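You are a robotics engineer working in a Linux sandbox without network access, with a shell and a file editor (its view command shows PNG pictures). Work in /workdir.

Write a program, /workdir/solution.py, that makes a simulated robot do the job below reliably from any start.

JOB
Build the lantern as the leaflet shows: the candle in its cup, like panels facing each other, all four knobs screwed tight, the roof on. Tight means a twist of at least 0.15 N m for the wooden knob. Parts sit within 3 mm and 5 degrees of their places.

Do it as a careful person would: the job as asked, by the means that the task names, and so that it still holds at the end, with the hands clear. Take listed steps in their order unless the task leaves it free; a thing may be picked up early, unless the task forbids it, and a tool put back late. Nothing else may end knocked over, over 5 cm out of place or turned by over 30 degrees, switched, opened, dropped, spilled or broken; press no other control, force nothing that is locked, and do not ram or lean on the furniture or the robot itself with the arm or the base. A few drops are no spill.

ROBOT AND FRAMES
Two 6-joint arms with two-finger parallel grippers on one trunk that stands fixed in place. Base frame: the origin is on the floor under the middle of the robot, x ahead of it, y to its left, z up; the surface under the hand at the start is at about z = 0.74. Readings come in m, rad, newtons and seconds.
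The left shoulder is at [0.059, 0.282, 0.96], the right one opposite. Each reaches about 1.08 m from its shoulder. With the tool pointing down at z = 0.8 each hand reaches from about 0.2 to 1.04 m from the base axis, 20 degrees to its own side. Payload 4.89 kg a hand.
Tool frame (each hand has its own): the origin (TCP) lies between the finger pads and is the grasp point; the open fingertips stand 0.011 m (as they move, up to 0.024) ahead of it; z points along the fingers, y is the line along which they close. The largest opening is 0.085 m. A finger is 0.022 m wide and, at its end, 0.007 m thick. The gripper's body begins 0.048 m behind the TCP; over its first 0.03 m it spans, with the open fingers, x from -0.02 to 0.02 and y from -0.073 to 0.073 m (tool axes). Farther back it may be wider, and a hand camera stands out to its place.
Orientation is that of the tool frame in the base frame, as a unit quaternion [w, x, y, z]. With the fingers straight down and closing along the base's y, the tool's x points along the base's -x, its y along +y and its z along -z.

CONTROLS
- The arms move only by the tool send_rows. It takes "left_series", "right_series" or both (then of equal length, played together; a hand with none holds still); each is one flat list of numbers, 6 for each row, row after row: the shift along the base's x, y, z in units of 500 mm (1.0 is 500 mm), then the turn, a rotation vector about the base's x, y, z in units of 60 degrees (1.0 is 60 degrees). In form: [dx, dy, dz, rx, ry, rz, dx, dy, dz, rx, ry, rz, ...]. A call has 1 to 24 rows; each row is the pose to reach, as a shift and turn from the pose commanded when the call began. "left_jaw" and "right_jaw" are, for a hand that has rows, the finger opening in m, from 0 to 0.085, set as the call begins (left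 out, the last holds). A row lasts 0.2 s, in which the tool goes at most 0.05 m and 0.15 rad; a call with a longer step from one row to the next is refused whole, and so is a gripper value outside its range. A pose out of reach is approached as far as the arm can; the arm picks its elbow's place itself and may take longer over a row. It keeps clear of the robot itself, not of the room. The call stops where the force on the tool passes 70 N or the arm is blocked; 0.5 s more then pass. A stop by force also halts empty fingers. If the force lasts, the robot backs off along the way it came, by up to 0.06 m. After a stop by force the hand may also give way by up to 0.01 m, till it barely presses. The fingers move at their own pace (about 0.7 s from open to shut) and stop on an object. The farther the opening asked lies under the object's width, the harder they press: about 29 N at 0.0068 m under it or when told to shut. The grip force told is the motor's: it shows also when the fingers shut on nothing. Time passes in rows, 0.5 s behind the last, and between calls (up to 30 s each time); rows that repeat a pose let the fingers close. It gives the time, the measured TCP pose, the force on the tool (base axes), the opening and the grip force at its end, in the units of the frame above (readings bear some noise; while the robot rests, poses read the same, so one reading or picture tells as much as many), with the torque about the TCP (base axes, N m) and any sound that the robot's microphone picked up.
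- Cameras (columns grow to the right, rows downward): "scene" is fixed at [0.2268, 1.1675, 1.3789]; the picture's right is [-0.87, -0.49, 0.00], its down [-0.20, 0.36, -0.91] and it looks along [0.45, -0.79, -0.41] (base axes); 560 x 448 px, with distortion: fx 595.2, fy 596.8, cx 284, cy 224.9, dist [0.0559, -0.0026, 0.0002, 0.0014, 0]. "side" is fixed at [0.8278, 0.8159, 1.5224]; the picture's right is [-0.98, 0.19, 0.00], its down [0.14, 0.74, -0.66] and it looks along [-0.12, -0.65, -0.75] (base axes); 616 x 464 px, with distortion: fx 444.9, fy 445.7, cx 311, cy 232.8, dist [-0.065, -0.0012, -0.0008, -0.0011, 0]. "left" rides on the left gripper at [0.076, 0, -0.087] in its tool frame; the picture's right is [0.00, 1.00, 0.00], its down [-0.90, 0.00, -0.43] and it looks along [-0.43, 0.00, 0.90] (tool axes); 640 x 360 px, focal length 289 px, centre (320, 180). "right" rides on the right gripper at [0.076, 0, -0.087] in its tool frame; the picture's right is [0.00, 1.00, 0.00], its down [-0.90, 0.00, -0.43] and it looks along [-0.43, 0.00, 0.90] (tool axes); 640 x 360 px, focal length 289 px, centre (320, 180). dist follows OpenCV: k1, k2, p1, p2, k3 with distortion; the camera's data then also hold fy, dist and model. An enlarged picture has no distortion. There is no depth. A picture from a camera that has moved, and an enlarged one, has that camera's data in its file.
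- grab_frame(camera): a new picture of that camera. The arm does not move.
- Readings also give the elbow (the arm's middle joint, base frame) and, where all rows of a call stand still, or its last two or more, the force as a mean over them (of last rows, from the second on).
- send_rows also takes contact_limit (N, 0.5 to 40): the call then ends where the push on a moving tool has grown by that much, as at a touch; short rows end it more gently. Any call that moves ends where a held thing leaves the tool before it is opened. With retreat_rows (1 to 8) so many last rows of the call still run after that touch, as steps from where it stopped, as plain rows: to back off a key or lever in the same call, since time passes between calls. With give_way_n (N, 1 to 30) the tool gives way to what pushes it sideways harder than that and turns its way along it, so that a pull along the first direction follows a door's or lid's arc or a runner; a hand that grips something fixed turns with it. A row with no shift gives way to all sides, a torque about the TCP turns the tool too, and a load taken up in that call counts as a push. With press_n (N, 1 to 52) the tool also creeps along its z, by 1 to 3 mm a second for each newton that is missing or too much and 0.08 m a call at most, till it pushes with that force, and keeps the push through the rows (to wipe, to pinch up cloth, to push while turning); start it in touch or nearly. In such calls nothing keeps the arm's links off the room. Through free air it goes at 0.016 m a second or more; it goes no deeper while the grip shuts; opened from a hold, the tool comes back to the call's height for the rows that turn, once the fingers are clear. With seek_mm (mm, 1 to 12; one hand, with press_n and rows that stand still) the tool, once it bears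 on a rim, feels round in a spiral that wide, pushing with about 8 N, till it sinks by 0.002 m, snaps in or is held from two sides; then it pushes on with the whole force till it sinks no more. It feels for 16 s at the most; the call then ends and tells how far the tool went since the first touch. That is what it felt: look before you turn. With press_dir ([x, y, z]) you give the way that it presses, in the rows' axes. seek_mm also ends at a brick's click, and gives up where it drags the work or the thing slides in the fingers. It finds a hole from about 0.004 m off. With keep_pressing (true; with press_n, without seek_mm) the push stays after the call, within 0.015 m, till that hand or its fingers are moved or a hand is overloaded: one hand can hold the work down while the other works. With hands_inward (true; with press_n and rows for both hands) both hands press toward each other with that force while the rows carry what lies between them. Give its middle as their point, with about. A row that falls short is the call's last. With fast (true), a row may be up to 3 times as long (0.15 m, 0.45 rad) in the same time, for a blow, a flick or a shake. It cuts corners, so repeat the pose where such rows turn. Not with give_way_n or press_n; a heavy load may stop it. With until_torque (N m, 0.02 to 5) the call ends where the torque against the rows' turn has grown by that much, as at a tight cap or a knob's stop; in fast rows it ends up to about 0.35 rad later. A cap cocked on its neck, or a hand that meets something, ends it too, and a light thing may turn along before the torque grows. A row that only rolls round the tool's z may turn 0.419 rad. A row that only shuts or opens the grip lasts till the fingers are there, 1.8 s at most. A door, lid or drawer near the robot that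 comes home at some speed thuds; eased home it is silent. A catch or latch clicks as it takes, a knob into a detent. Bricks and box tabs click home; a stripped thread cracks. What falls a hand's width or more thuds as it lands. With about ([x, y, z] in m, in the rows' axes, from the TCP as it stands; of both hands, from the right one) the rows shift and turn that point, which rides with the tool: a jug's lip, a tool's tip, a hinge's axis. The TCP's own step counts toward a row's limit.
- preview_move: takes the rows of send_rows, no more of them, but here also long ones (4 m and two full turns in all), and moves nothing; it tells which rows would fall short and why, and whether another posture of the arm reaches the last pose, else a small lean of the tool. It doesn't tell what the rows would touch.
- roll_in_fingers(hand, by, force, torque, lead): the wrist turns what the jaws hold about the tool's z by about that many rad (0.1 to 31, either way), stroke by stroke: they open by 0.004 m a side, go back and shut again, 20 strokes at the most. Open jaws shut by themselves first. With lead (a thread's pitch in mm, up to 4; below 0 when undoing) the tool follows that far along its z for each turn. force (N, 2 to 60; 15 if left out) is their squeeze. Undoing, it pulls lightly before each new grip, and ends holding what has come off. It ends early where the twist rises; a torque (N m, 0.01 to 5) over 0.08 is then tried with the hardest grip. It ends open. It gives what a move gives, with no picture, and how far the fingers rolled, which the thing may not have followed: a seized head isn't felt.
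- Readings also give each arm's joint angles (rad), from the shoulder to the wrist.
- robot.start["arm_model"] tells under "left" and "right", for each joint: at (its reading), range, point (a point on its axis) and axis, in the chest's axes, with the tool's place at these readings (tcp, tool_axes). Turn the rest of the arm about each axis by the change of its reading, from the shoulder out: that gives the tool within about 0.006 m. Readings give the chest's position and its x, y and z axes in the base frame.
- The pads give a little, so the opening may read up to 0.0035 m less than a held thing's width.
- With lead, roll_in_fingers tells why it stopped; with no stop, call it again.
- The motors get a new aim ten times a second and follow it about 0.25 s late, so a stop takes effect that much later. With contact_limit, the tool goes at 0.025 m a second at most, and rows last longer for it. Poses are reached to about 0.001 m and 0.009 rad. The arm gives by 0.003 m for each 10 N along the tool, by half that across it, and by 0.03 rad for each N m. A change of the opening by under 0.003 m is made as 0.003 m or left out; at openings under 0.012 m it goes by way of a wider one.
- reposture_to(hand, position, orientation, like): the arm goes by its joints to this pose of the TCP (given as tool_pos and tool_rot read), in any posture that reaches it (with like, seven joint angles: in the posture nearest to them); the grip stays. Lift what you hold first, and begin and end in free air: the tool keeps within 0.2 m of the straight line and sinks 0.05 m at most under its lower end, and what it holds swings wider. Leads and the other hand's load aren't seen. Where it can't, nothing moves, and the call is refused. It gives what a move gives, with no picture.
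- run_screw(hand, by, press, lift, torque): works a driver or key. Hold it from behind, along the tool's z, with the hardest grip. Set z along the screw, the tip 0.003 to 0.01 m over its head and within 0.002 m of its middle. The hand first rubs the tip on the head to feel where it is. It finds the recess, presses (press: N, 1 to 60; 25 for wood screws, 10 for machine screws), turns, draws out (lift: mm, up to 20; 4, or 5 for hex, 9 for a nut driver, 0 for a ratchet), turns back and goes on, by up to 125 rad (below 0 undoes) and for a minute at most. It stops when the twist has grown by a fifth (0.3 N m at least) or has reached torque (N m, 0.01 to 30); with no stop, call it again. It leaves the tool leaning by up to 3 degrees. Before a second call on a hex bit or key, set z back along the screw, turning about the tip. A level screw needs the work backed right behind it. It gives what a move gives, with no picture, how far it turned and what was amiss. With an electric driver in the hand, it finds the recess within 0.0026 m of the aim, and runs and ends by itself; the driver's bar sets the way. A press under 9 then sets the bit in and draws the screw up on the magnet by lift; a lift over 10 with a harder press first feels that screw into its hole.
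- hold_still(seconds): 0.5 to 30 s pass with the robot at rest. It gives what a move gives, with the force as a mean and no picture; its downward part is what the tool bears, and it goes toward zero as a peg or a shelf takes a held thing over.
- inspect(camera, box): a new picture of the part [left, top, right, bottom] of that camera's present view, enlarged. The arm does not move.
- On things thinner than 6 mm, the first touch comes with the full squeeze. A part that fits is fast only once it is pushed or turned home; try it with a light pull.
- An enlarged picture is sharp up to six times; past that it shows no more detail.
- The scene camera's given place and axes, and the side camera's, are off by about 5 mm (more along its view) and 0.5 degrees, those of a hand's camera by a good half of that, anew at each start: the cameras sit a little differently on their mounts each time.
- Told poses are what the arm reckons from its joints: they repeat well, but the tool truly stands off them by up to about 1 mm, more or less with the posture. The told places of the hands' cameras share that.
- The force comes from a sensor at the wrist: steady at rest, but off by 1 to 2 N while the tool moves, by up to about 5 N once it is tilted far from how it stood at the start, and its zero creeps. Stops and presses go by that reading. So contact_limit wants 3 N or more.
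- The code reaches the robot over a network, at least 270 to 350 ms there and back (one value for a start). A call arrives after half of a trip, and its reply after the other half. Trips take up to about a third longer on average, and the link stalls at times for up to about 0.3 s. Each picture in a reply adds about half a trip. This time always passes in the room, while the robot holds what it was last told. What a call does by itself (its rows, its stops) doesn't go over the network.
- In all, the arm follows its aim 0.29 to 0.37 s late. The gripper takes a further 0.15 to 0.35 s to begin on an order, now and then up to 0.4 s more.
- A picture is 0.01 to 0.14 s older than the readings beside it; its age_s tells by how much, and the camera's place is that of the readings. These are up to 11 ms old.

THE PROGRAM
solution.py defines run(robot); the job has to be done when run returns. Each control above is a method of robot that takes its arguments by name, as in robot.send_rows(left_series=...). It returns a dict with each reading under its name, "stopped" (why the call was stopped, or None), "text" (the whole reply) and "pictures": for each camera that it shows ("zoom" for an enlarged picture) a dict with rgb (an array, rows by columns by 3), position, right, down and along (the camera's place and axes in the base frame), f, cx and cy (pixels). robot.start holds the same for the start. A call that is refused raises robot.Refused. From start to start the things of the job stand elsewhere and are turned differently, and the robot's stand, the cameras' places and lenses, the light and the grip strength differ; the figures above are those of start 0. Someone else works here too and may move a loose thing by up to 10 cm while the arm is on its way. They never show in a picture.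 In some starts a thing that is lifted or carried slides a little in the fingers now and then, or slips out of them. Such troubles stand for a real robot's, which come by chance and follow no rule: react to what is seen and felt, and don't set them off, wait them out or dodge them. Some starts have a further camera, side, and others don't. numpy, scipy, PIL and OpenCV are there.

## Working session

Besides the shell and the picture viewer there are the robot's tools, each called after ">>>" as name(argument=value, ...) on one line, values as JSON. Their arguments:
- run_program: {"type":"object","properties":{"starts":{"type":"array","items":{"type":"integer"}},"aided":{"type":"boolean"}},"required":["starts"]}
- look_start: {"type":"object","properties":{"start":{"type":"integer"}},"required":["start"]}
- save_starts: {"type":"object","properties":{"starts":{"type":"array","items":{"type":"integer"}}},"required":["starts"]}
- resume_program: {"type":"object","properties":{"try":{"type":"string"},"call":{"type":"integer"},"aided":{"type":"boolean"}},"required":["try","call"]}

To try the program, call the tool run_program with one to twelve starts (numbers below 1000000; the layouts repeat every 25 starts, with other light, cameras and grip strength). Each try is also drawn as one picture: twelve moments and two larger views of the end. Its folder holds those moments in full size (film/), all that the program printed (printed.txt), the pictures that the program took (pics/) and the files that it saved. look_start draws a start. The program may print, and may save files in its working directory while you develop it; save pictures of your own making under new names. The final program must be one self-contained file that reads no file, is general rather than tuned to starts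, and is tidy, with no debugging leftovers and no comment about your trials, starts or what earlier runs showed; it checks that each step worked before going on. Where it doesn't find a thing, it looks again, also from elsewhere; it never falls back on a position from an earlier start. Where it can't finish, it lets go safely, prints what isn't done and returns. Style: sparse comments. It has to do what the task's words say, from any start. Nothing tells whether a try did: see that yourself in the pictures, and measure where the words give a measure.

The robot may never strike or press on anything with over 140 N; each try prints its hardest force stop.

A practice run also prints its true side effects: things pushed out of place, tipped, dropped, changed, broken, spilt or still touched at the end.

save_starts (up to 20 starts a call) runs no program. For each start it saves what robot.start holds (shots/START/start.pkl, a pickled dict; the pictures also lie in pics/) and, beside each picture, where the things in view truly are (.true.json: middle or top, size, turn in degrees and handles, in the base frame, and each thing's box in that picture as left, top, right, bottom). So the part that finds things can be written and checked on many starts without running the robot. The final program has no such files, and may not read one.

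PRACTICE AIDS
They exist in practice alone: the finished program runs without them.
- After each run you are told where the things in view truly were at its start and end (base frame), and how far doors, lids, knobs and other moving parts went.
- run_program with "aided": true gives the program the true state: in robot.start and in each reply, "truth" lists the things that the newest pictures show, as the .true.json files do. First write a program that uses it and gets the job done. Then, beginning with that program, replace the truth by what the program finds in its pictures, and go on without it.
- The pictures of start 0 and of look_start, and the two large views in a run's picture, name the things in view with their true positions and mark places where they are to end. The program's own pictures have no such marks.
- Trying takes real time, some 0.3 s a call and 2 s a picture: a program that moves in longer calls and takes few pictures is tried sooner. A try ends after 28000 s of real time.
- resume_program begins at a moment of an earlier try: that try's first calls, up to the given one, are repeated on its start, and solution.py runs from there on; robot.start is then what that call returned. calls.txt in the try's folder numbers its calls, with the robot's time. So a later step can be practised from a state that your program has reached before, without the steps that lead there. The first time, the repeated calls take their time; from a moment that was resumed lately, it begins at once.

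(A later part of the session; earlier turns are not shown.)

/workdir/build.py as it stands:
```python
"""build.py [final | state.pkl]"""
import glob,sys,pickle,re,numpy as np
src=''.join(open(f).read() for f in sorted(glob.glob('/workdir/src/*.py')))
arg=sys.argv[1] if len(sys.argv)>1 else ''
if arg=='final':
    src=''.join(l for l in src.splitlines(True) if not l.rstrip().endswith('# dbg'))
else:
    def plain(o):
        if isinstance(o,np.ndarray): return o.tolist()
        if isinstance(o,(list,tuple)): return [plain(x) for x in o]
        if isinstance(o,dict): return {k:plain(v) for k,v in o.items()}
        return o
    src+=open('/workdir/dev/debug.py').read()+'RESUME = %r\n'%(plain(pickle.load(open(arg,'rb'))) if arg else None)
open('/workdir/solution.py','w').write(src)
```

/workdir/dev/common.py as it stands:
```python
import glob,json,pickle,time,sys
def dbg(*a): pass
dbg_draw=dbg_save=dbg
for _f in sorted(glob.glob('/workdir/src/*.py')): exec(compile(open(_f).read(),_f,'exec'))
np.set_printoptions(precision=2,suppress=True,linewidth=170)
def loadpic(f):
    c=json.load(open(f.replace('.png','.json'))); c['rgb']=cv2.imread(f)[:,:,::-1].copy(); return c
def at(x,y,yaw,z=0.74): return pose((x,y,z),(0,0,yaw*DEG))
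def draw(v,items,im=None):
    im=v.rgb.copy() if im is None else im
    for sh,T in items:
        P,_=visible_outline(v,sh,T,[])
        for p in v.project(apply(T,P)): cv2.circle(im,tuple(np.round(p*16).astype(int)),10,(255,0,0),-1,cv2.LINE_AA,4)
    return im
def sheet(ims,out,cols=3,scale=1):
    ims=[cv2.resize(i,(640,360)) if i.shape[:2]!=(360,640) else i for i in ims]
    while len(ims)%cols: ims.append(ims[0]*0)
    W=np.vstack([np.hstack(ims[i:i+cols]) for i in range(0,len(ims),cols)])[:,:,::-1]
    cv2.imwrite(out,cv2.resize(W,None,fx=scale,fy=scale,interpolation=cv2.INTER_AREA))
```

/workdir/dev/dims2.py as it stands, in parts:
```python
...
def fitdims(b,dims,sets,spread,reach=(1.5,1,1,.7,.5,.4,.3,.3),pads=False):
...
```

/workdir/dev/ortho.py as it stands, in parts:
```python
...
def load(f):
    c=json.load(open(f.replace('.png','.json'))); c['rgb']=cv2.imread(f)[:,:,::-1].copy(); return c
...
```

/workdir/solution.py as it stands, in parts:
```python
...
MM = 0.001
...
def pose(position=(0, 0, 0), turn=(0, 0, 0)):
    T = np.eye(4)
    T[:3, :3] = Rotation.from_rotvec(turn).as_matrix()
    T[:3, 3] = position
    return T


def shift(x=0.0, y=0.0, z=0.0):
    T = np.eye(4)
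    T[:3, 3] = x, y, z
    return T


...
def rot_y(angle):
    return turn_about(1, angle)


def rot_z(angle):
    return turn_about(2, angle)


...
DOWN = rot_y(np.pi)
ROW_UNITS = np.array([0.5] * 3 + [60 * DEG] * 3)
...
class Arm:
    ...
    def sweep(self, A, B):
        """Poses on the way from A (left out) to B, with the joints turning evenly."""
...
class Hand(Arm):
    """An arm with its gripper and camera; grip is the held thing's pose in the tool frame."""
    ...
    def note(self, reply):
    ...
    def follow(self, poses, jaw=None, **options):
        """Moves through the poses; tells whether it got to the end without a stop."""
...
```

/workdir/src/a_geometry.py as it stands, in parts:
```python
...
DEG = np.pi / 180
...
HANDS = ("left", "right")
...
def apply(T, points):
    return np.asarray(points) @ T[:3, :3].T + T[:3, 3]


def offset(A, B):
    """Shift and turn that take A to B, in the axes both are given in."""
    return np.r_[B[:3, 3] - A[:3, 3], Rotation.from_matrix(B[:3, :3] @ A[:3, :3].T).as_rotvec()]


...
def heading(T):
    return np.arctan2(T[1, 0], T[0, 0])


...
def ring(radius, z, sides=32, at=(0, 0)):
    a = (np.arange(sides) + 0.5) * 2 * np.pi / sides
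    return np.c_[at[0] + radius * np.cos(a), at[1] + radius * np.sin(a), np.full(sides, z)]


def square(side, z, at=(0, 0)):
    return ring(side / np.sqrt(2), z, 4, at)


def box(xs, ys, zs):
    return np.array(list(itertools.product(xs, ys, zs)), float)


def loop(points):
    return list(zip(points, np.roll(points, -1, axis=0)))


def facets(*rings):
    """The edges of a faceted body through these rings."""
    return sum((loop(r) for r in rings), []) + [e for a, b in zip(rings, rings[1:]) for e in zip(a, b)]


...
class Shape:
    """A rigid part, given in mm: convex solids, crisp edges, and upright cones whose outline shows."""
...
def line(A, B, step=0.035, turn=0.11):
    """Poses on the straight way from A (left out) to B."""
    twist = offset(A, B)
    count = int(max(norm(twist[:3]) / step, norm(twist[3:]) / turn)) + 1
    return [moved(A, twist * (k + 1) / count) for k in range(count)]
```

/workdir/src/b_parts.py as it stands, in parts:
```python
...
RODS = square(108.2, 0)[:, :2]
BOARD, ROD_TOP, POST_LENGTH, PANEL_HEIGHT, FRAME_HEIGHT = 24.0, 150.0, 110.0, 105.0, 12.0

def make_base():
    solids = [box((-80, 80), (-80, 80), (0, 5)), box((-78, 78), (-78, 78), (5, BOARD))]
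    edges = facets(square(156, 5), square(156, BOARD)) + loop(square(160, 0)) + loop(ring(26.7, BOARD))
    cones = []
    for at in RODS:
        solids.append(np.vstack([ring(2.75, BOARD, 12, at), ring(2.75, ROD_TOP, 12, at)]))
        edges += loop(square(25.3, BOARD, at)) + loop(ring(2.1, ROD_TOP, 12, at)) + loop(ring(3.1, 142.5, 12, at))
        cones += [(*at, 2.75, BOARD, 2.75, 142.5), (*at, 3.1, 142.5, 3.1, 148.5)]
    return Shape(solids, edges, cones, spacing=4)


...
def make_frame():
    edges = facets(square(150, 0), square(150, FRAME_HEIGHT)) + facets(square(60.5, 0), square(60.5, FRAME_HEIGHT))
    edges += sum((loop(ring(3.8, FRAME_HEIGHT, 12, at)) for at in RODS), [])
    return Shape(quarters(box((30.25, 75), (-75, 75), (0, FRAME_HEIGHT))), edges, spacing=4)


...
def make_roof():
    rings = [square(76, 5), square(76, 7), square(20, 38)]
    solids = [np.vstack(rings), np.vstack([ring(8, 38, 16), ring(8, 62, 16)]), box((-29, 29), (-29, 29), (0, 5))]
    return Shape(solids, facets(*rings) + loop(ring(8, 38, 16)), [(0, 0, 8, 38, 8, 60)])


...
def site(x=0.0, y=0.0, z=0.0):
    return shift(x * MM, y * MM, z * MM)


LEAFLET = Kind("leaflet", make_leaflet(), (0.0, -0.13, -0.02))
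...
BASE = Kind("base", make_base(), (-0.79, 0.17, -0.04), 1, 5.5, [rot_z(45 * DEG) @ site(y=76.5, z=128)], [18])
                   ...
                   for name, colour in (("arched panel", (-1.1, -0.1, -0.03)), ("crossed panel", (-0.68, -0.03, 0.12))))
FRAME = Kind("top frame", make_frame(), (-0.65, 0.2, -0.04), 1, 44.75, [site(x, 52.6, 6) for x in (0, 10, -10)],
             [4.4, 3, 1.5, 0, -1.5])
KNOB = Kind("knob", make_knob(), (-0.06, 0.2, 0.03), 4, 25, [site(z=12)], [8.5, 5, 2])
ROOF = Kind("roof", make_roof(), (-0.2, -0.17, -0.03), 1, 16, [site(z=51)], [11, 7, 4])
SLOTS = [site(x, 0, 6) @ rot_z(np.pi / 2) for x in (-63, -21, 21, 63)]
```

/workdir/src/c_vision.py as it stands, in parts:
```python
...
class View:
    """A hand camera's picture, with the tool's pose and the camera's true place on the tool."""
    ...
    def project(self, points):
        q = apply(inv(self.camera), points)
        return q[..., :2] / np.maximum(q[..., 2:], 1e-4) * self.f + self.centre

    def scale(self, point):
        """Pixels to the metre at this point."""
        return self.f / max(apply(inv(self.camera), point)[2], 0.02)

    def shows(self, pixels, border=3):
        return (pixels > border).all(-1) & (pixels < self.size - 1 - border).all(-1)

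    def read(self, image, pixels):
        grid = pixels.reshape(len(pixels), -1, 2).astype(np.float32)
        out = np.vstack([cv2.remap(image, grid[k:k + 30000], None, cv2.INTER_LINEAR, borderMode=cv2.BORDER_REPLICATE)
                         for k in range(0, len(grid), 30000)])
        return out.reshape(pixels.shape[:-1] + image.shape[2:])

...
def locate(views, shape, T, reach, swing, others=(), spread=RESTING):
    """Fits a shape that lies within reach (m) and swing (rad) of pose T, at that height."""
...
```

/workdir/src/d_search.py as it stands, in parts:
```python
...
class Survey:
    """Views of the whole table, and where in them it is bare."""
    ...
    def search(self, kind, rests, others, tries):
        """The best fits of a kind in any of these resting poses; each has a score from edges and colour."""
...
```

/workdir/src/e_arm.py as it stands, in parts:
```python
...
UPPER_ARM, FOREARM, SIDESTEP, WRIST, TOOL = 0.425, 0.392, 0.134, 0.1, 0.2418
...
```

View /workdir/m1.png

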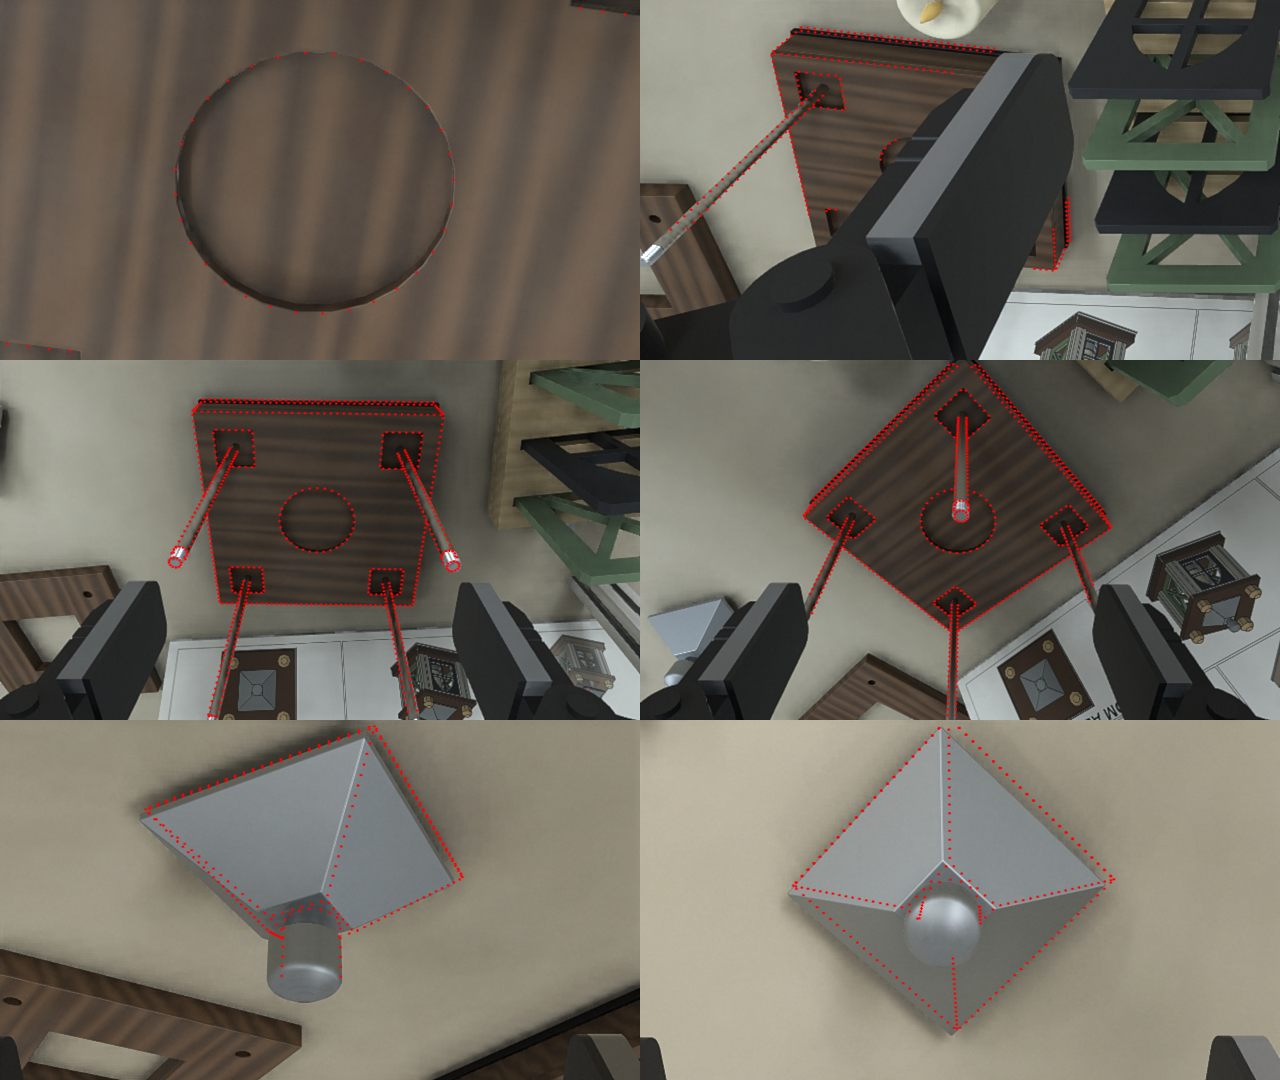

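```bash
cd /workdir && cat > dev/dims5.py <<'EOF'
import sys; sys.argv=['x']
src=open('dev/dims2.py').read().split("if __name__")[0]; exec(src)
st=pickle.load(open('runs/007_start0/state0109.pkl','rb')); M=dict(zip(HANDS,st['mounts']))
def views(run,lo,hi):
    out=[]
    for f in sorted(glob.glob(f'runs/{run}/pics/*.png')):
        n=int(f.split('/')[-1][:3]); name=f.split('_')[-1][:-4]
        if not lo<=n<=hi or name in('scene','side'): continue
        p=loadpic(f); h=name if name in HANDS else ('left' if p['position'][1]>0.0 else 'right')
        out.append(View(p,M[h],0.085)); out[-1].n=n; out[-1].name=name
    return out
V=views('007_start0',1,100)+views('004_start0',1,999)
def near(T,sh,d): return [v for v in V if v.shows(v.project(apply(T,sh.middle)[None]),30)[0] and v.scale(T[:3,3])>d]
FIX=np.array([0.02,0.02,0.0001,0.0005,0.0005,0.3]); ims=[]
def go(kind,fn,dims,T,**k):
    global ims
    vs=near(T,kind.shape,600)
    T=locate(vs,kind.shape,T,0.003,2*DEG).pose; print(T[:3,3]*1000,heading(T)/DEG); T=at(*T[:2,3],heading(T)/DEG)
    sh,ps=fitdims(fn,dims,[(vs,T)],FIX,**k); print(ps[0][:3,3]*1000)
    ims+=[draw(v,[(sh,ps[0])]) for v in sorted(vs,key=lambda v:-v.scale(T[:3,3]))[:2]]
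go(BASE,base_shape,['side','top','pad','padh','pitch','pocket','recess','shank','tip','tipz','flat'],at(0.887,0.130,-97),reach=(2,1.5,1,1,.7,.5,.4,.3,.3))
ims=[]
go(ROOF,roof_shape,['side','z0','z1','top','z2','r'],at(0.797,-0.120,57),reach=(3,2,1.5,1,1,.7,.5,.4,.3,.3))
print(open('dev/shapes0.py').read().split('def frame_shape')[1][:400])
go(FRAME,frame_shape,[k for k in inspect.signature(frame_shape).parameters],at(0.998,-0.127,180))
sheet(ims,'m1.png',2,0.8)
EOF
python3 dev/dims5.py
```

```text
[887.9  129.79 742.03] -97.43303336776468
base_shape side=156.84±0.06 top=25.66±0.09 pad=159.38±0.10 padh=1.28±0.22 pitch=54.26±0.02 pocket=25.23±0.07 recess=26.91±0.04 shank=2.52±0.02 tip=2.86±0.06 tipz=143.09±0.15 flat=2.49±0.05 q 0.56
[887.86 129.83 740.26]
[ 797.02 -121.13  743.03] 56.50026029105098
roof_shape side=75.95±0.05 z0=7.70±0.16 z1=10.30±0.12 top=17.49±0.20 z2=40.39±0.17 r=8.50±0.11 q 0.53
[ 796.95 -121.14  740.  ]
(side=150,win=62,h=12,pitch=55,hole=3.6):
    e=facets(square(side,0),square(side,h))+facets(square(win,0),square(win,h))
    for at in square(2*pitch,0)[:,:2]: e+=loop(ring(hole,h,12,at))
    return Shape(quarters(box((win/2,side/2),(-side/2,side/2),(0,h))),e,spacing=4)
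def panel_shape(w=93,h=105,t=6,c=2.5):
    o=np.array([(w/2-c,0,0),(w/2,0,c),(w/2,0,h-c),(w/2-c,0,h),(c-w/2,0,h),(-w/2,0,h-c),(-
[ 997.8  -127.47  740.12] 179.59838816126285
frame_shape side=150.44±0.07 win=66.27±0.09 h=11.32±0.09 pitch=54.21±0.06 hole=3.61±0.06 q 0.6
[ 998.15 -127.52  740.34]
```

View /workdir/m1.png

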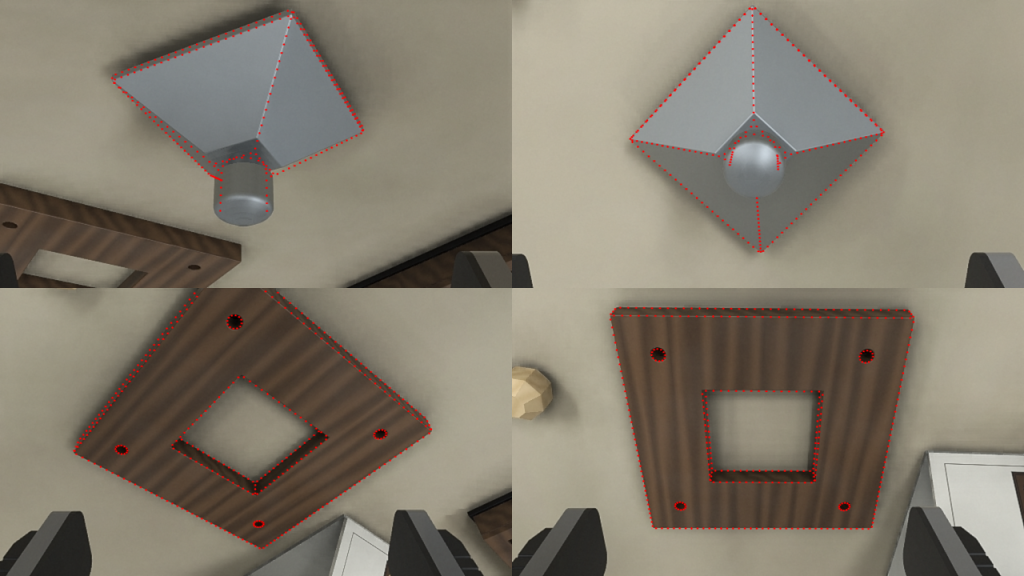

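```bash
cd /workdir && tail -42 solution.py | cut -c1-220; ls runs/008_start0; cat runs/008_start0/log.txt runs/008_start0/printed.txt 2>/dev/null | cut -c1-170 | head -50
```

```text
def dbg_run(b):
    b.robot = _Spy(b.robot)
    for h in b.hands: h.robot = b.robot
    if RESUME: dbg_restore(b, RESUME)
    inner = b.build_in
    def build_in(kind):
        dbg_state(b); dbg('=====', kind.name, 'cpu %.0f' % time.process_time()); inner(kind)
    b.build_in = build_in
    try:
        b.build()
    except Exception:
        dbg(traceback.format_exc()); print(traceback.format_exc().splitlines()[-1])
RESUME = None
def run(robot):
    h=Hand(robot,'left'); r=Hand(robot,'right')
    r.follow(r.sweep(r.pose,shift(.45,-.42,1.1)@DOWN))
    def show(tag,C):
        p=h.pose.copy(); print(tag,_fmt(offset(C,p)),h.force,h.opening,h.stopped or '', 'tip',_fmt(offset(C@shift(z=.1),p@shift(z=.1)))[:18])
    def raw(rows,**k):
        h.note(robot.send_rows(left_series=np.ravel([np.array(x)/ROW_UNITS for x in rows]).tolist(),**k))
    Z=np.zeros(6); dz=np.array([0,0,-1,0,0,0])*MM
    for goal in (shift(.76,0.0,1.02)@rot_z(.5)@DOWN,shift(.70,0.07,1.02)@rot_z(-1)@DOWN):
        h.follow(h.sweep(h.pose,goal),jaw=0.02); show('arrive',goal)
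        for k in range(2): h.note(robot.hold_still(seconds=0.5)); show(' hold',goal)
        for k in range(2): raw([Z,Z]); show(' zero',goal)
        for k in range(4): h.settle_at(goal); show(' settle',goal)
        C=goal
        for k in range(5): raw([dz*(i+1) for i in range(4)]); C=raised(C,-4*MM); show(' slow4',C)
        for k in range(2): raw([dz*(i+1)*10 for i in range(2)]); C=raised(C,-20*MM); show(' fast20',C)
        for k in range(4): raw([[0.0005,0,0,0,0,0]]); C=shift(x=.0005)@C; show(' x.5',C)
    goal=shift(.66,0.40,.785)@DOWN
    h.follow(h.sweep(h.pose,raised(goal,.2)),jaw=0); h.follow(line(h.pose,goal)); h.settle_at(goal); C=goal
    raw([dz*(i+1)*2 for i in range(9)]); C=raised(C,-18*MM); show('near',C)
    for k in range(7): raw([dz]); C=raised(C,-MM); show(' press %.1f'%(C[2,3]*1000),C)
    for k in range(3): h.note(robot.hold_still(seconds=1)); show(' hold',C)
    raw([Z,Z]); show(' zero',C)
    raw([-dz*10]); C=raised(C,10*MM); show(' up10',C)
    for k in range(2): h.note(robot.hold_still(seconds=0.5)); show(' hold',C)
    for step in (0.5,1,3):
        h.settle_at(raised(goal,-.014)); raw([dz*(i+1)*step for i in range(int(12/step))],contact_limit=5); show('guard %.1f'%step,shift(.66,.4,.74)@DOWN)
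        h.note(robot.hold_still(seconds=1)); show(' hold',shift(.66,.4,.74)@DOWN)
        raw([-dz*5]); show(' up5',shift(.66,.4,.74)@DOWN)
calls.txt
film
film.png
log.txt
pics
printed.txt
solution.py
#0 R (450.5 -420.2 1099.5|180.0 t0.1) w85.3 F[-0.3, -0.1, 0.1] T[0.01, -0.03, -0.02] rows 14 {} (450.0 -420.0 1100.0|180.0 t0.0)
#0 L (759.6 0.4 1020.6|-151.4 t0.3) w19.7 F[-0.6, -0.1, -0.2] T[-0.02, -0.08, 0.02] rows 12 {'left_jaw': 0.02} (760.0 0.0 1020.0|-151.4 t0.0)
#0 L (760.2 -0.5 1020.0|-151.4 t0.4) w19.7 F[-0.4, 1.0, -0.1] T[-0.14, -0.06, 0.02] rows 2 {} (760.0 0.0 1020.0|-151.4 t0.0)
#0 L (760.3 0.9 1019.7|-151.4 t0.2) w19.7 F[-0.4, 0.0, -0.1] T[0.0, -0.08, 0.01] rows 2 {} (760.0 0.0 1020.0|-151.4 t0.0)
#0 L (760.0 -0.8 1019.8|-151.4 t0.2) w19.7 F[0.2, 0.7, -0.5] T[-0.11, 0.01, 0.01] rows 2 {} (760.0 0.0 1020.0|-151.4 t0.0)
#0 L (759.6 0.2 1021.0|-151.4 t0.4) w19.7 F[0.3, -0.7, 0.1] T[0.1, 0.02, 0.0] rows 2 {} (760.0 0.0 1020.0|-151.4 t0.0)
#0 L (700.0 70.4 1019.3|123.1 t0.2) w19.7 F[0.5, 0.0, -0.5] T[0.01, 0.06, 0.0] rows 13 {'left_jaw': 0.02} (700.0 70.0 1020.0|122.7 t0.0)
#0 L (699.9 70.1 1020.0|122.8 t0.2) w19.7 F[0.0, -0.1, -0.9] T[0.03, -0.03, -0.01] rows 2 {} (700.0 70.0 1020.0|122.7 t0.0)
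#0 L (699.9 70.0 1020.0|122.2 t0.4) w19.7 F[-0.2, -0.2, -0.4] T[0.05, -0.05, 0.01] rows 2 {} (700.0 70.0 1020.0|122.7 t0.0)
#0 L (699.9 70.1 1019.9|122.8 t0.2) w19.7 F[0.4, 0.0, -0.8] T[0.01, 0.03, 0.0] rows 2 {} (700.0 70.0 1020.0|122.7 t0.0)
#0 L (699.9 70.1 1020.0|122.8 t0.2) w19.7 F[0.4, -0.2, -0.7] T[0.04, 0.02, 0.0] rows 2 {} (700.0 70.0 1020.0|122.7 t0.0)
#0 L (658.9 400.7 985.2|180.0 t0.0) w0.0 F[-0.3, -0.9, -0.5] T[0.14, -0.04, 0.0] rows 9 {'left_jaw': 0.0} (660.0 400.0 985.0|180.0 t0.0)
#0 L (661.2 399.4 785.2|179.8 t0.3) w0.0 F[-0.8, 0.0, -0.3] T[-0.02, -0.15, 0.0] rows 6 {} (660.0 400.0 785.0|180.0 t0.0)
#0 L (659.5 400.0 785.3|-179.5 t0.4) w0.0 F[-0.3, 0.2, -0.3] T[-0.02, -0.08, 0.0] rows 2 {} (660.0 400.0 785.0|180.0 t0.0)
#0 L (660.4 400.4 770.7|179.8 t0.3) w0.0 F[0.0, 0.0, -0.4] T[-0.02, -0.01, 0.0] rows 2 {} (660.0 400.0 771.0|180.0 t0.0)
#0 L (660.3 400.2 770.9|179.8 t0.3) w0.0 F[-0.4, -0.4, -0.5] T[0.04, -0.07, -0.01] rows 2 {} (660.0 400.0 771.0|180.0 t0.0)
#0 L (660.5 399.5 771.8|-179.7 t0.4) w0.0 F[0.2, -0.2, -1.3] T[0.01, 0.02, -0.01] rows 2 {} (660.0 400.0 771.0|180.0 t0.0)
arrive <-0.40 0.40 0.60|0.25 -0.05 -0.05> [-0.6 -0.1 -0.2] 0.0197  tip <-0.30 0.84 0.60|0
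 hold <-0.50 0.40 -0.20|0.06 -0.22 -0.05> [-0.5  0.5  0.1] 0.0197  tip <-0.11 0.50 -0.20|
 hold <-0.50 0.40 -0.10|0.06 -0.22 -0.05> [-0.5  0.4 -0.1] 0.0197  tip <-0.11 0.50 -0.10|
 zero <-0.50 0.40 -0.10|0.06 -0.22 -0.05> [-0.3  0.4  0.3] 0.0197  tip <-0.11 0.50 -0.10|
 zero <-0.50 0.40 -0.10|0.06 -0.22 -0.05> [-0.3  0.6  0.1] 0.0197  tip <-0.11 0.50 -0.10|
 settle <0.20 -0.50 0.00|-0.20 0.30 -0.05> [-0.4  1.  -0.1] 0.0197  tip <-0.33 -0.84 0.00|
 settle <0.30 0.90 -0.30|0.06 -0.22 -0.05> [-0.4  0.  -0.1] 0.0197  tip <0.69 1.00 -0.30|0
 settle <0.00 -0.80 -0.20|0.06 -0.22 -0.05> [ 0.2  0.7 -0.5] 0.0197  tip <0.39 -0.70 -0.20|
 settle <-0.40 0.20 1.00|-0.20 0.30 -0.05> [ 0.3 -0.7  0.1] 0.0197  tip <-0.93 -0.14 1.00|
 slow4 <-0.50 0.20 0.70|-0.20 0.30 -0.05> [ 0.  -0.6  0.2] 0.0197  tip <-1.03 -0.14 0.70|
 slow4 <-0.50 0.20 1.10|-0.20 0.30 -0.05> [-0.2 -0.4 -0.7] 0.0197  tip <-1.03 -0.14 1.10|
 slow4 <-0.30 0.30 0.70|-0.20 0.30 -0.05> [-0.1 -0.5  0.3] 0.0197  tip <-0.83 -0.04 0.70|
 slow4 <-0.30 0.30 0.70|-0.20 0.30 -0.05> [-0.6 -0.4 -0.4] 0.0197  tip <-0.83 -0.04 0.70|
 slow4 <-0.40 0.20 1.00|-0.20 0.30 -0.05> [ 0.2 -0.2 -0.4] 0.0197  tip <-0.93 -0.14 1.00|
 fast20 <-0.10 0.20 0.70|-0.20 0.30 -0.05> [-0.2  0.2  0. ] 0.0197  tip <-0.63 -0.14 0.70|
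 fast20 <-0.30 0.30 0.40|-0.09 0.33 -0.05> [-0.2  0.4  0.2] 0.0197  tip <-0.88 0.15 0.40|-
 x.5 <-0.80 0.40 0.50|-0.20 0.30 -0.05> [-0.2 -0.1  0. ] 0.0197  tip <-1.33 0.06 0.50|-
 x.5 <0.40 0.00 0.30|-0.20 0.30 -0.05> [-0.7 -0.5 -0.2] 0.0197  tip <-0.13 -0.34 0.30|
 x.5 <-0.10 0.00 0.50|-0.20 0.30 -0.05> [-0.6 -0.4 -0.3] 0.0197  tip <-0.63 -0.34 0.50|
 x.5 <0.30 0.40 0.70|-0.20 0.30 -0.05> [-0.4 -0.7 -0.3] 0.0197  tip <-0.23 0.06 0.70|-
arrive <0.00 0.40 -0.70|-0.16 -0.05 0.42> [ 0.5  0.  -0.5] 0.0197  tip <0.08 0.13 -0.70|-
 hold <0.00 0.20 -0.60|-0.05 -0.10 0.58> [ 0.2  0.2 -0.8] 0.0197  tip <0.18 0.11 -0.60|-
 hold <0.00 0.20 -0.60|-0.05 -0.10 0.58> [ 0.5  0.3 -0.5] 0.0197  tip <0.18 0.11 -0.60|-
 zero <0.00 0.20 -0.60|-0.05 -0.10 0.58> [ 0.1  0.2 -0.6] 0.0197  tip <0.18 0.11 -0.60|-
 zero <0.00 0.20 -0.60|-0.05 -0.10 0.58> [ 0.1  0.3 -0.6] 0.0197  tip <0.18 0.11 -0.60|-
 settle <-0.10 0.10 0.00|-0.16 -0.05 0.07> [ 0.  -0.1 -0.9] 0.0197  tip <-0.02 -0.17 0.00|
 settle <-0.10 0.00 0.00|0.37 0.19 -0.50> [-0.2 -0.2 -0.4] 0.0197  tip <-0.43 0.64 0.00|0
 settle <-0.10 0.10 -0.10|-0.16 -0.05 0.07> [ 0.4  0.  -0.8] 0.0197  tip <-0.02 -0.17 -0.10
 settle <-0.10 0.10 0.00|-0.16 -0.05 0.07> [ 0.4 -0.2 -0.7] 0.0197  tip <-0.02 -0.17 0.00|
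 slow4 <0.40 -0.60 0.60|-0.10 0.05 0.07> [-0.2  0.  -0.7] 0.0197  tip <0.30 -0.78 0.60|-
 slow4 <0.30 -0.60 0.80|-0.16 -0.05 0.07> [-0.3 -0.2 -0.3] 0.0197  tip <0.38 -0.87 0.80|-
 slow4 <0.20 -0.80 1.00|-0.16 -0.05 0.07> [-0.3 -0.3  0.6] 0.0197  tip <0.28 -1.07 1.00|-
 slow4 <0.30 -0.80 0.90|-0.16 -0.05 0.07> [-0.5 -0.4  0.3] 0.0197  tip <0.38 -1.07 0.90|-
```

```bash
cd /workdir && python3 build.py && cat >> solution.py <<'EOF'
def run(robot):
    h=Hand(robot,'left'); r=Hand(robot,'right'); out=[]
    r.follow(r.sweep(r.pose,shift(.45,-.42,1.1)@DOWN))
    def raw(rows,**k):
        h.note(robot.send_rows(left_series=np.ravel([np.array(x)/ROW_UNITS for x in rows]).tolist(),**k))
    for gi,goal in enumerate((shift(.76,0.0,1.02)@rot_z(.5)@DOWN,shift(.70,0.07,1.02)@rot_z(-1)@DOWN@rot_y(0.3))):
        h.follow(h.sweep(h.pose,goal),jaw=0.02)
        for ax in range(6):
            for sign,n in ((1,14),(-1,14)):
                for k in range(n):
                    d=np.zeros(6); d[ax]=sign*(0.2*MM if ax<3 else 0.1*DEG)
                    raw([d,d,d]); out.append((gi,ax,sign,h.pose.copy()))
    pickle.dump(out,open('steps.pkl','wb'))
EOF
```

```text
(no output)
```

>>> run_program(starts=[0])

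```text
start 0: the program ran to its end; ended at 519 s after 339 calls; force stops 0; side effects: none; picture: runs/009_start0/film.png
truly, at the start (base frame, m): lantern base middle [0.887, 0.13, 0.815], turned -97.0 degrees; candle cup middle [0.637, 0.151, 0.749], turned 94.0 degrees; flameless candle middle [0.747, 0.188, 0.778], turned -22.0 degrees; corner post middle [0.761, 0.482, 0.795], turned -102.0 degrees; corner post middle [0.785, 0.545, 0.795], turned -81.0 degrees; corner post middle [0.978, 0.347, 0.795], turned -100.0 degrees; corner post middle [0.858, 0.547, 0.795], turned -116.0 degrees; arched panel middle [0.762, 0.315, 0.799], turned -90.0 degrees; crossed panel middle [0.804, 0.315, 0.799], turned -90.0 degrees; arched panel middle [0.846, 0.315, 0.799], turned -90.0 degrees; crossed panel middle [0.888, 0.315, 0.799], turned -90.0 degrees; top frame middle [0.998, -0.127, 0.746], turned 180.0 degrees; lantern roof middle [0.797, -0.12, 0.771], turned 57.0 degrees; wooden knob middle [0.967, -0.256, 0.753], turned -32.0 degrees; wooden knob middle [0.888, -0.293, 0.753], turned 81.0 degrees; wooden knob middle [0.802, -0.31, 0.753], turned 140.0 degrees
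truly, at the end (base frame, m): lantern base middle [0.887, 0.13, 0.815], turned -97.0 degrees; candle cup middle [0.637, 0.151, 0.749], turned 94.0 degrees; flameless candle middle [0.747, 0.188, 0.778], turned -22.0 degrees; corner post middle [0.761, 0.482, 0.795], turned -102.0 degrees; corner post middle [0.785, 0.545, 0.795], turned -81.0 degrees; corner post middle [0.978, 0.347, 0.795], turned -100.0 degrees; corner post middle [0.858, 0.547, 0.795], turned -116.0 degrees; arched panel middle [0.762, 0.315, 0.799], turned -90.0 degrees; crossed panel middle [0.804, 0.315, 0.799], turned -90.0 degrees; arched panel middle [0.846, 0.315, 0.799], turned -90.0 degrees; crossed panel middle [0.888, 0.315, 0.799], turned -90.0 degrees; top frame middle [0.998, -0.127, 0.746], turned 180.0 degrees; lantern roof middle [0.797, -0.12, 0.771], turned 57.0 degrees; wooden knob middle [0.967, -0.256, 0.753], turned -32.0 degrees; wooden knob middle [0.888, -0.293, 0.753], turned 81.0 degrees; wooden knob middle [0.802, -0.31, 0.753], turned 140.0 degrees
```

```bash
cd /workdir && cat > dev/steps.py <<'EOF'
exec(open('dev/common.py').read())
from PIL import Image, ImageDraw
out=pickle.load(open('runs/009_start0/steps.pkl','rb'))
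W,H=210,330; im=Image.new('RGB',(6*W,2*H),'white'); d=ImageDraw.Draw(im)
G=(shift(.76,0.0,1.02)@rot_z(.5)@DOWN,shift(.70,0.07,1.02)@rot_z(-1)@DOWN@rot_y(0.3))
for gi in range(2):
  for ax in range(6):
    P=[o[3] for o in out if o[0]==gi and o[1]==ax]; E=np.array([offset(G[gi],p) for p in P])/([MM]*3+[DEG/2]*3)
    cmd=np.r_[np.arange(1,15),np.arange(13,-1,-1)]*0.2
    X=lambda k:ax*W+5+k*7; Y=lambda v:gi*H+H-70-v*60
    for v in range(-1,4): d.line([(X(0),Y(v)),(X(27),Y(v))],fill=(220,220,220))
    d.line([(X(k),Y(v)) for k,v in enumerate(cmd)],fill='black')
    for j,c in enumerate(['red','green','blue','orange','cyan','magenta']): d.line([(X(k),Y(v)) for k,v in enumerate(E[:,j])],fill=c,width=3 if j==ax else 1)
im.save('m1.png')
EOF
python3 dev/steps.py
```

```text
(no output)
```

View /workdir/m1.png

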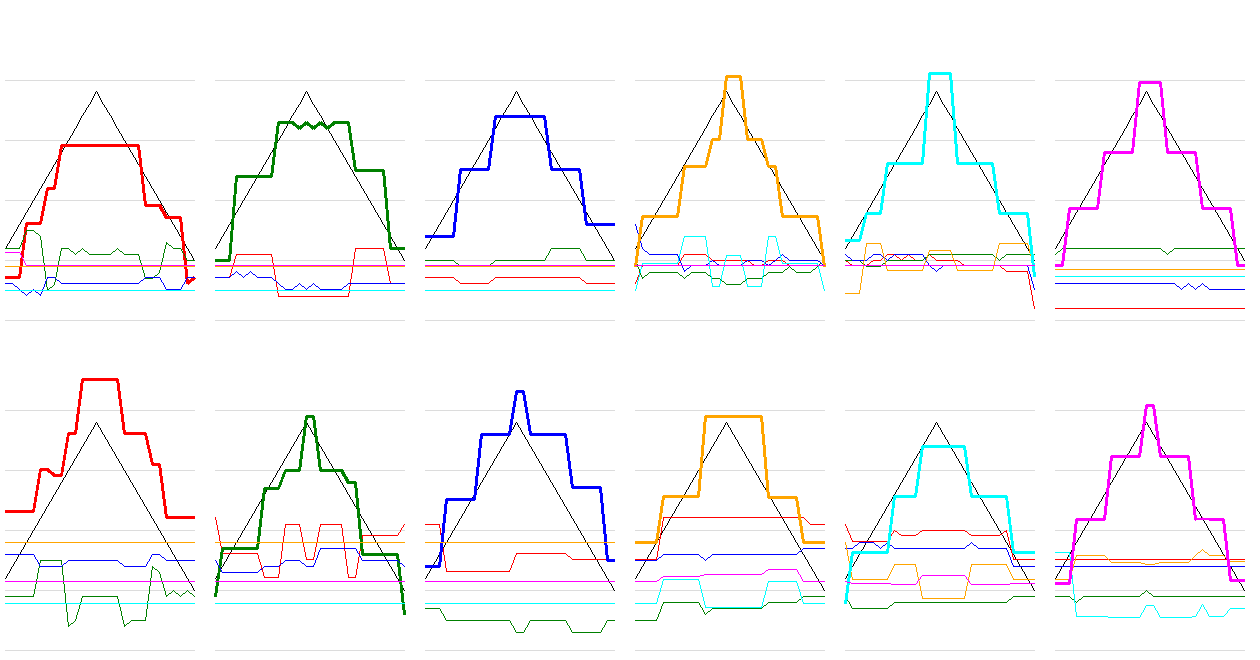

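```bash
cd /workdir
python3 - <<'EOF'
import re
p='src/b_parts.py'; s=open(p).read()
s=s.replace("= 24.0, 150.0, 110.0, 105.0, 12.0","= 26.0, 150.0, 110.0, 105.0, 12.0")
s=s.replace("""    solids = [box((-80, 80), (-80, 80), (0, 5)), box((-78, 78), (-78, 78), (5, BOARD))]
    edges = facets(square(156, 5), square(156, BOARD)) + loop(square(160, 0)) + loop(ring(26.7, BOARD))""",
"""    solids = [box((-80, 80), (-80, 80), (0, 2)), box((-78.2, 78.2), (-78.2, 78.2), (2, BOARD))]
    edges = facets(square(156.4, 2), square(156.4, BOARD)) + loop(square(159.4, 0)) + loop(ring(26.8, BOARD))""")
s=s.replace("""        edges += loop(square(25.3, BOARD, at)) + loop(ring(2.1, ROD_TOP, 12, at)) + loop(ring(3.1, 142.5, 12, at))
        cones += [(*at, 2.75, BOARD, 2.75, 142.5), (*at, 3.1, 142.5, 3.1, 148.5)]""",
"""        edges += loop(square(25.2, BOARD, at)) + loop(ring(2.3, ROD_TOP, 12, at)) + loop(ring(2.95, 143, 12, at))
        cones += [(*at, 2.6, BOARD, 2.6, 143), (*at, 2.95, 143, 2.95, 149)]""")
s=s.replace("ring(2.75, BOARD, 12, at), ring(2.75, ROD_TOP, 12, at)","ring(2.6, BOARD, 12, at), ring(2.6, ROD_TOP, 12, at)")
s=s.replace("facets(square(60.5, 0), square(60.5, FRAME_HEIGHT))","facets(square(66, 0), square(66, FRAME_HEIGHT))").replace("box((30.25, 75)","box((33, 75)").replace("ring(3.8, FRAME_HEIGHT","ring(3.65, FRAME_HEIGHT")
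s=s.replace("1, 44.75, [site(x, 52.6, 6)","1, 42, [site(x, 54, 6)")
s=s.replace("""    rings = [square(76, 5), square(76, 7), square(20, 38)]
    solids = [np.vstack(rings), np.vstack([ring(8, 38, 16), ring(8, 62, 16)]), box((-29, 29), (-29, 29), (0, 5))]
    return Shape(solids, facets(*rings) + loop(ring(8, 38, 16)), [(0, 0, 8, 38, 8, 60)])""",
"""    rings = [square(76, 8), square(76, 10), square(18, 40)]
    solids = [np.vstack(rings), np.vstack([ring(8.7, 40, 16), ring(8.7, 62, 16)]), box((-32, 32), (-32, 32), (0, 8))]
    return Shape(solids, facets(*rings), [(0, 0, 8.7, 41, 8.7, 58)])""")
s=s.replace("1, 16, [site(z=51)], [11, 7, 4])","1, 17.5, [site(z=52)], [10, 7, 4])")
open(p,'w').write(s)
EOF
cat > dev/leaf.py <<'EOF'
exec(open('dev/common.py').read())
def runviews(run,hi,state):
    M=dict(zip(HANDS,pickle.load(open(f'runs/{run}/{state}','rb'))['mounts']))
    return [View(loadpic(f),M[f.split('_')[-1][:-4]],0.085) for f in sorted(glob.glob(f'runs/{run}/pics/*.png')) if f.split('_')[-1][:-4] in HANDS and 0<int(f.split('/')[-1][:3])<=hi]
def sets():
    yield '0',runviews('007_start0',48,'state0109.pkl')
    M=pickle.load(open('dev/mounts.pkl','rb'))
    for s in (4,6,16,19):
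        d,tr=pickle.load(open(f'runs/006_start{s}/data.pkl','rb')); yield s,[View(p,M[s,h],w) for t,h,p,w in d if t=='survey']
if __name__=='__main__':
  ims=[]
  for s,V in sets():
    sv=Survey(V); t0=time.time(); fits=sv.search(LEAFLET,LEAFLET.rests,[],5)
    print(s,round(time.time()-t0,1),[(f.pose[:3,3].round(3).tolist(),round(heading(f.pose)/DEG),round(f.score,2)) for f in fits[:3]])
    if s in('0',): ims+=[draw(v,[(LEAFLET.shape,fits[0].pose)]) for v in V[1:7]]
  sheet(ims,'m1.png',3,0.6)
EOF
python3 dev/leaf.py
```

```text
0 2.6 [([1.098, 0.121, 0.74], -3, np.float64(0.47)), ([1.103, 0.246, 0.74], -3, np.float64(0.22)), ([1.04, -0.103, 0.74], -112, np.float64(0.09))]
4 2.2 [([1.133, 0.076, 0.74], 3, np.float64(0.6)), ([0.869, 0.302, 0.74], 15, np.float64(0.07)), ([0.707, 0.167, 0.74], -143, np.float64(0.05))]
6 3.5 [([1.073, 0.009, 0.741], -17, np.float64(0.55)), ([1.066, -0.005, 0.741], -17, np.float64(0.5)), ([1.077, -0.001, 0.74], -19, np.float64(0.48))]
16 2.3 [([1.103, -0.002, 0.739], 1, np.float64(0.71)), ([1.103, -0.007, 0.74], 1, np.float64(0.71)), ([0.664, -0.3, 0.74], 0, np.float64(0.2))]
19 2.9 [([1.074, 0.08, 0.741], -13, np.float64(0.56)), ([1.076, 0.085, 0.74], -13, np.float64(0.38)), ([1.142, -0.008, 0.74], 94, np.float64(0.29))]
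```

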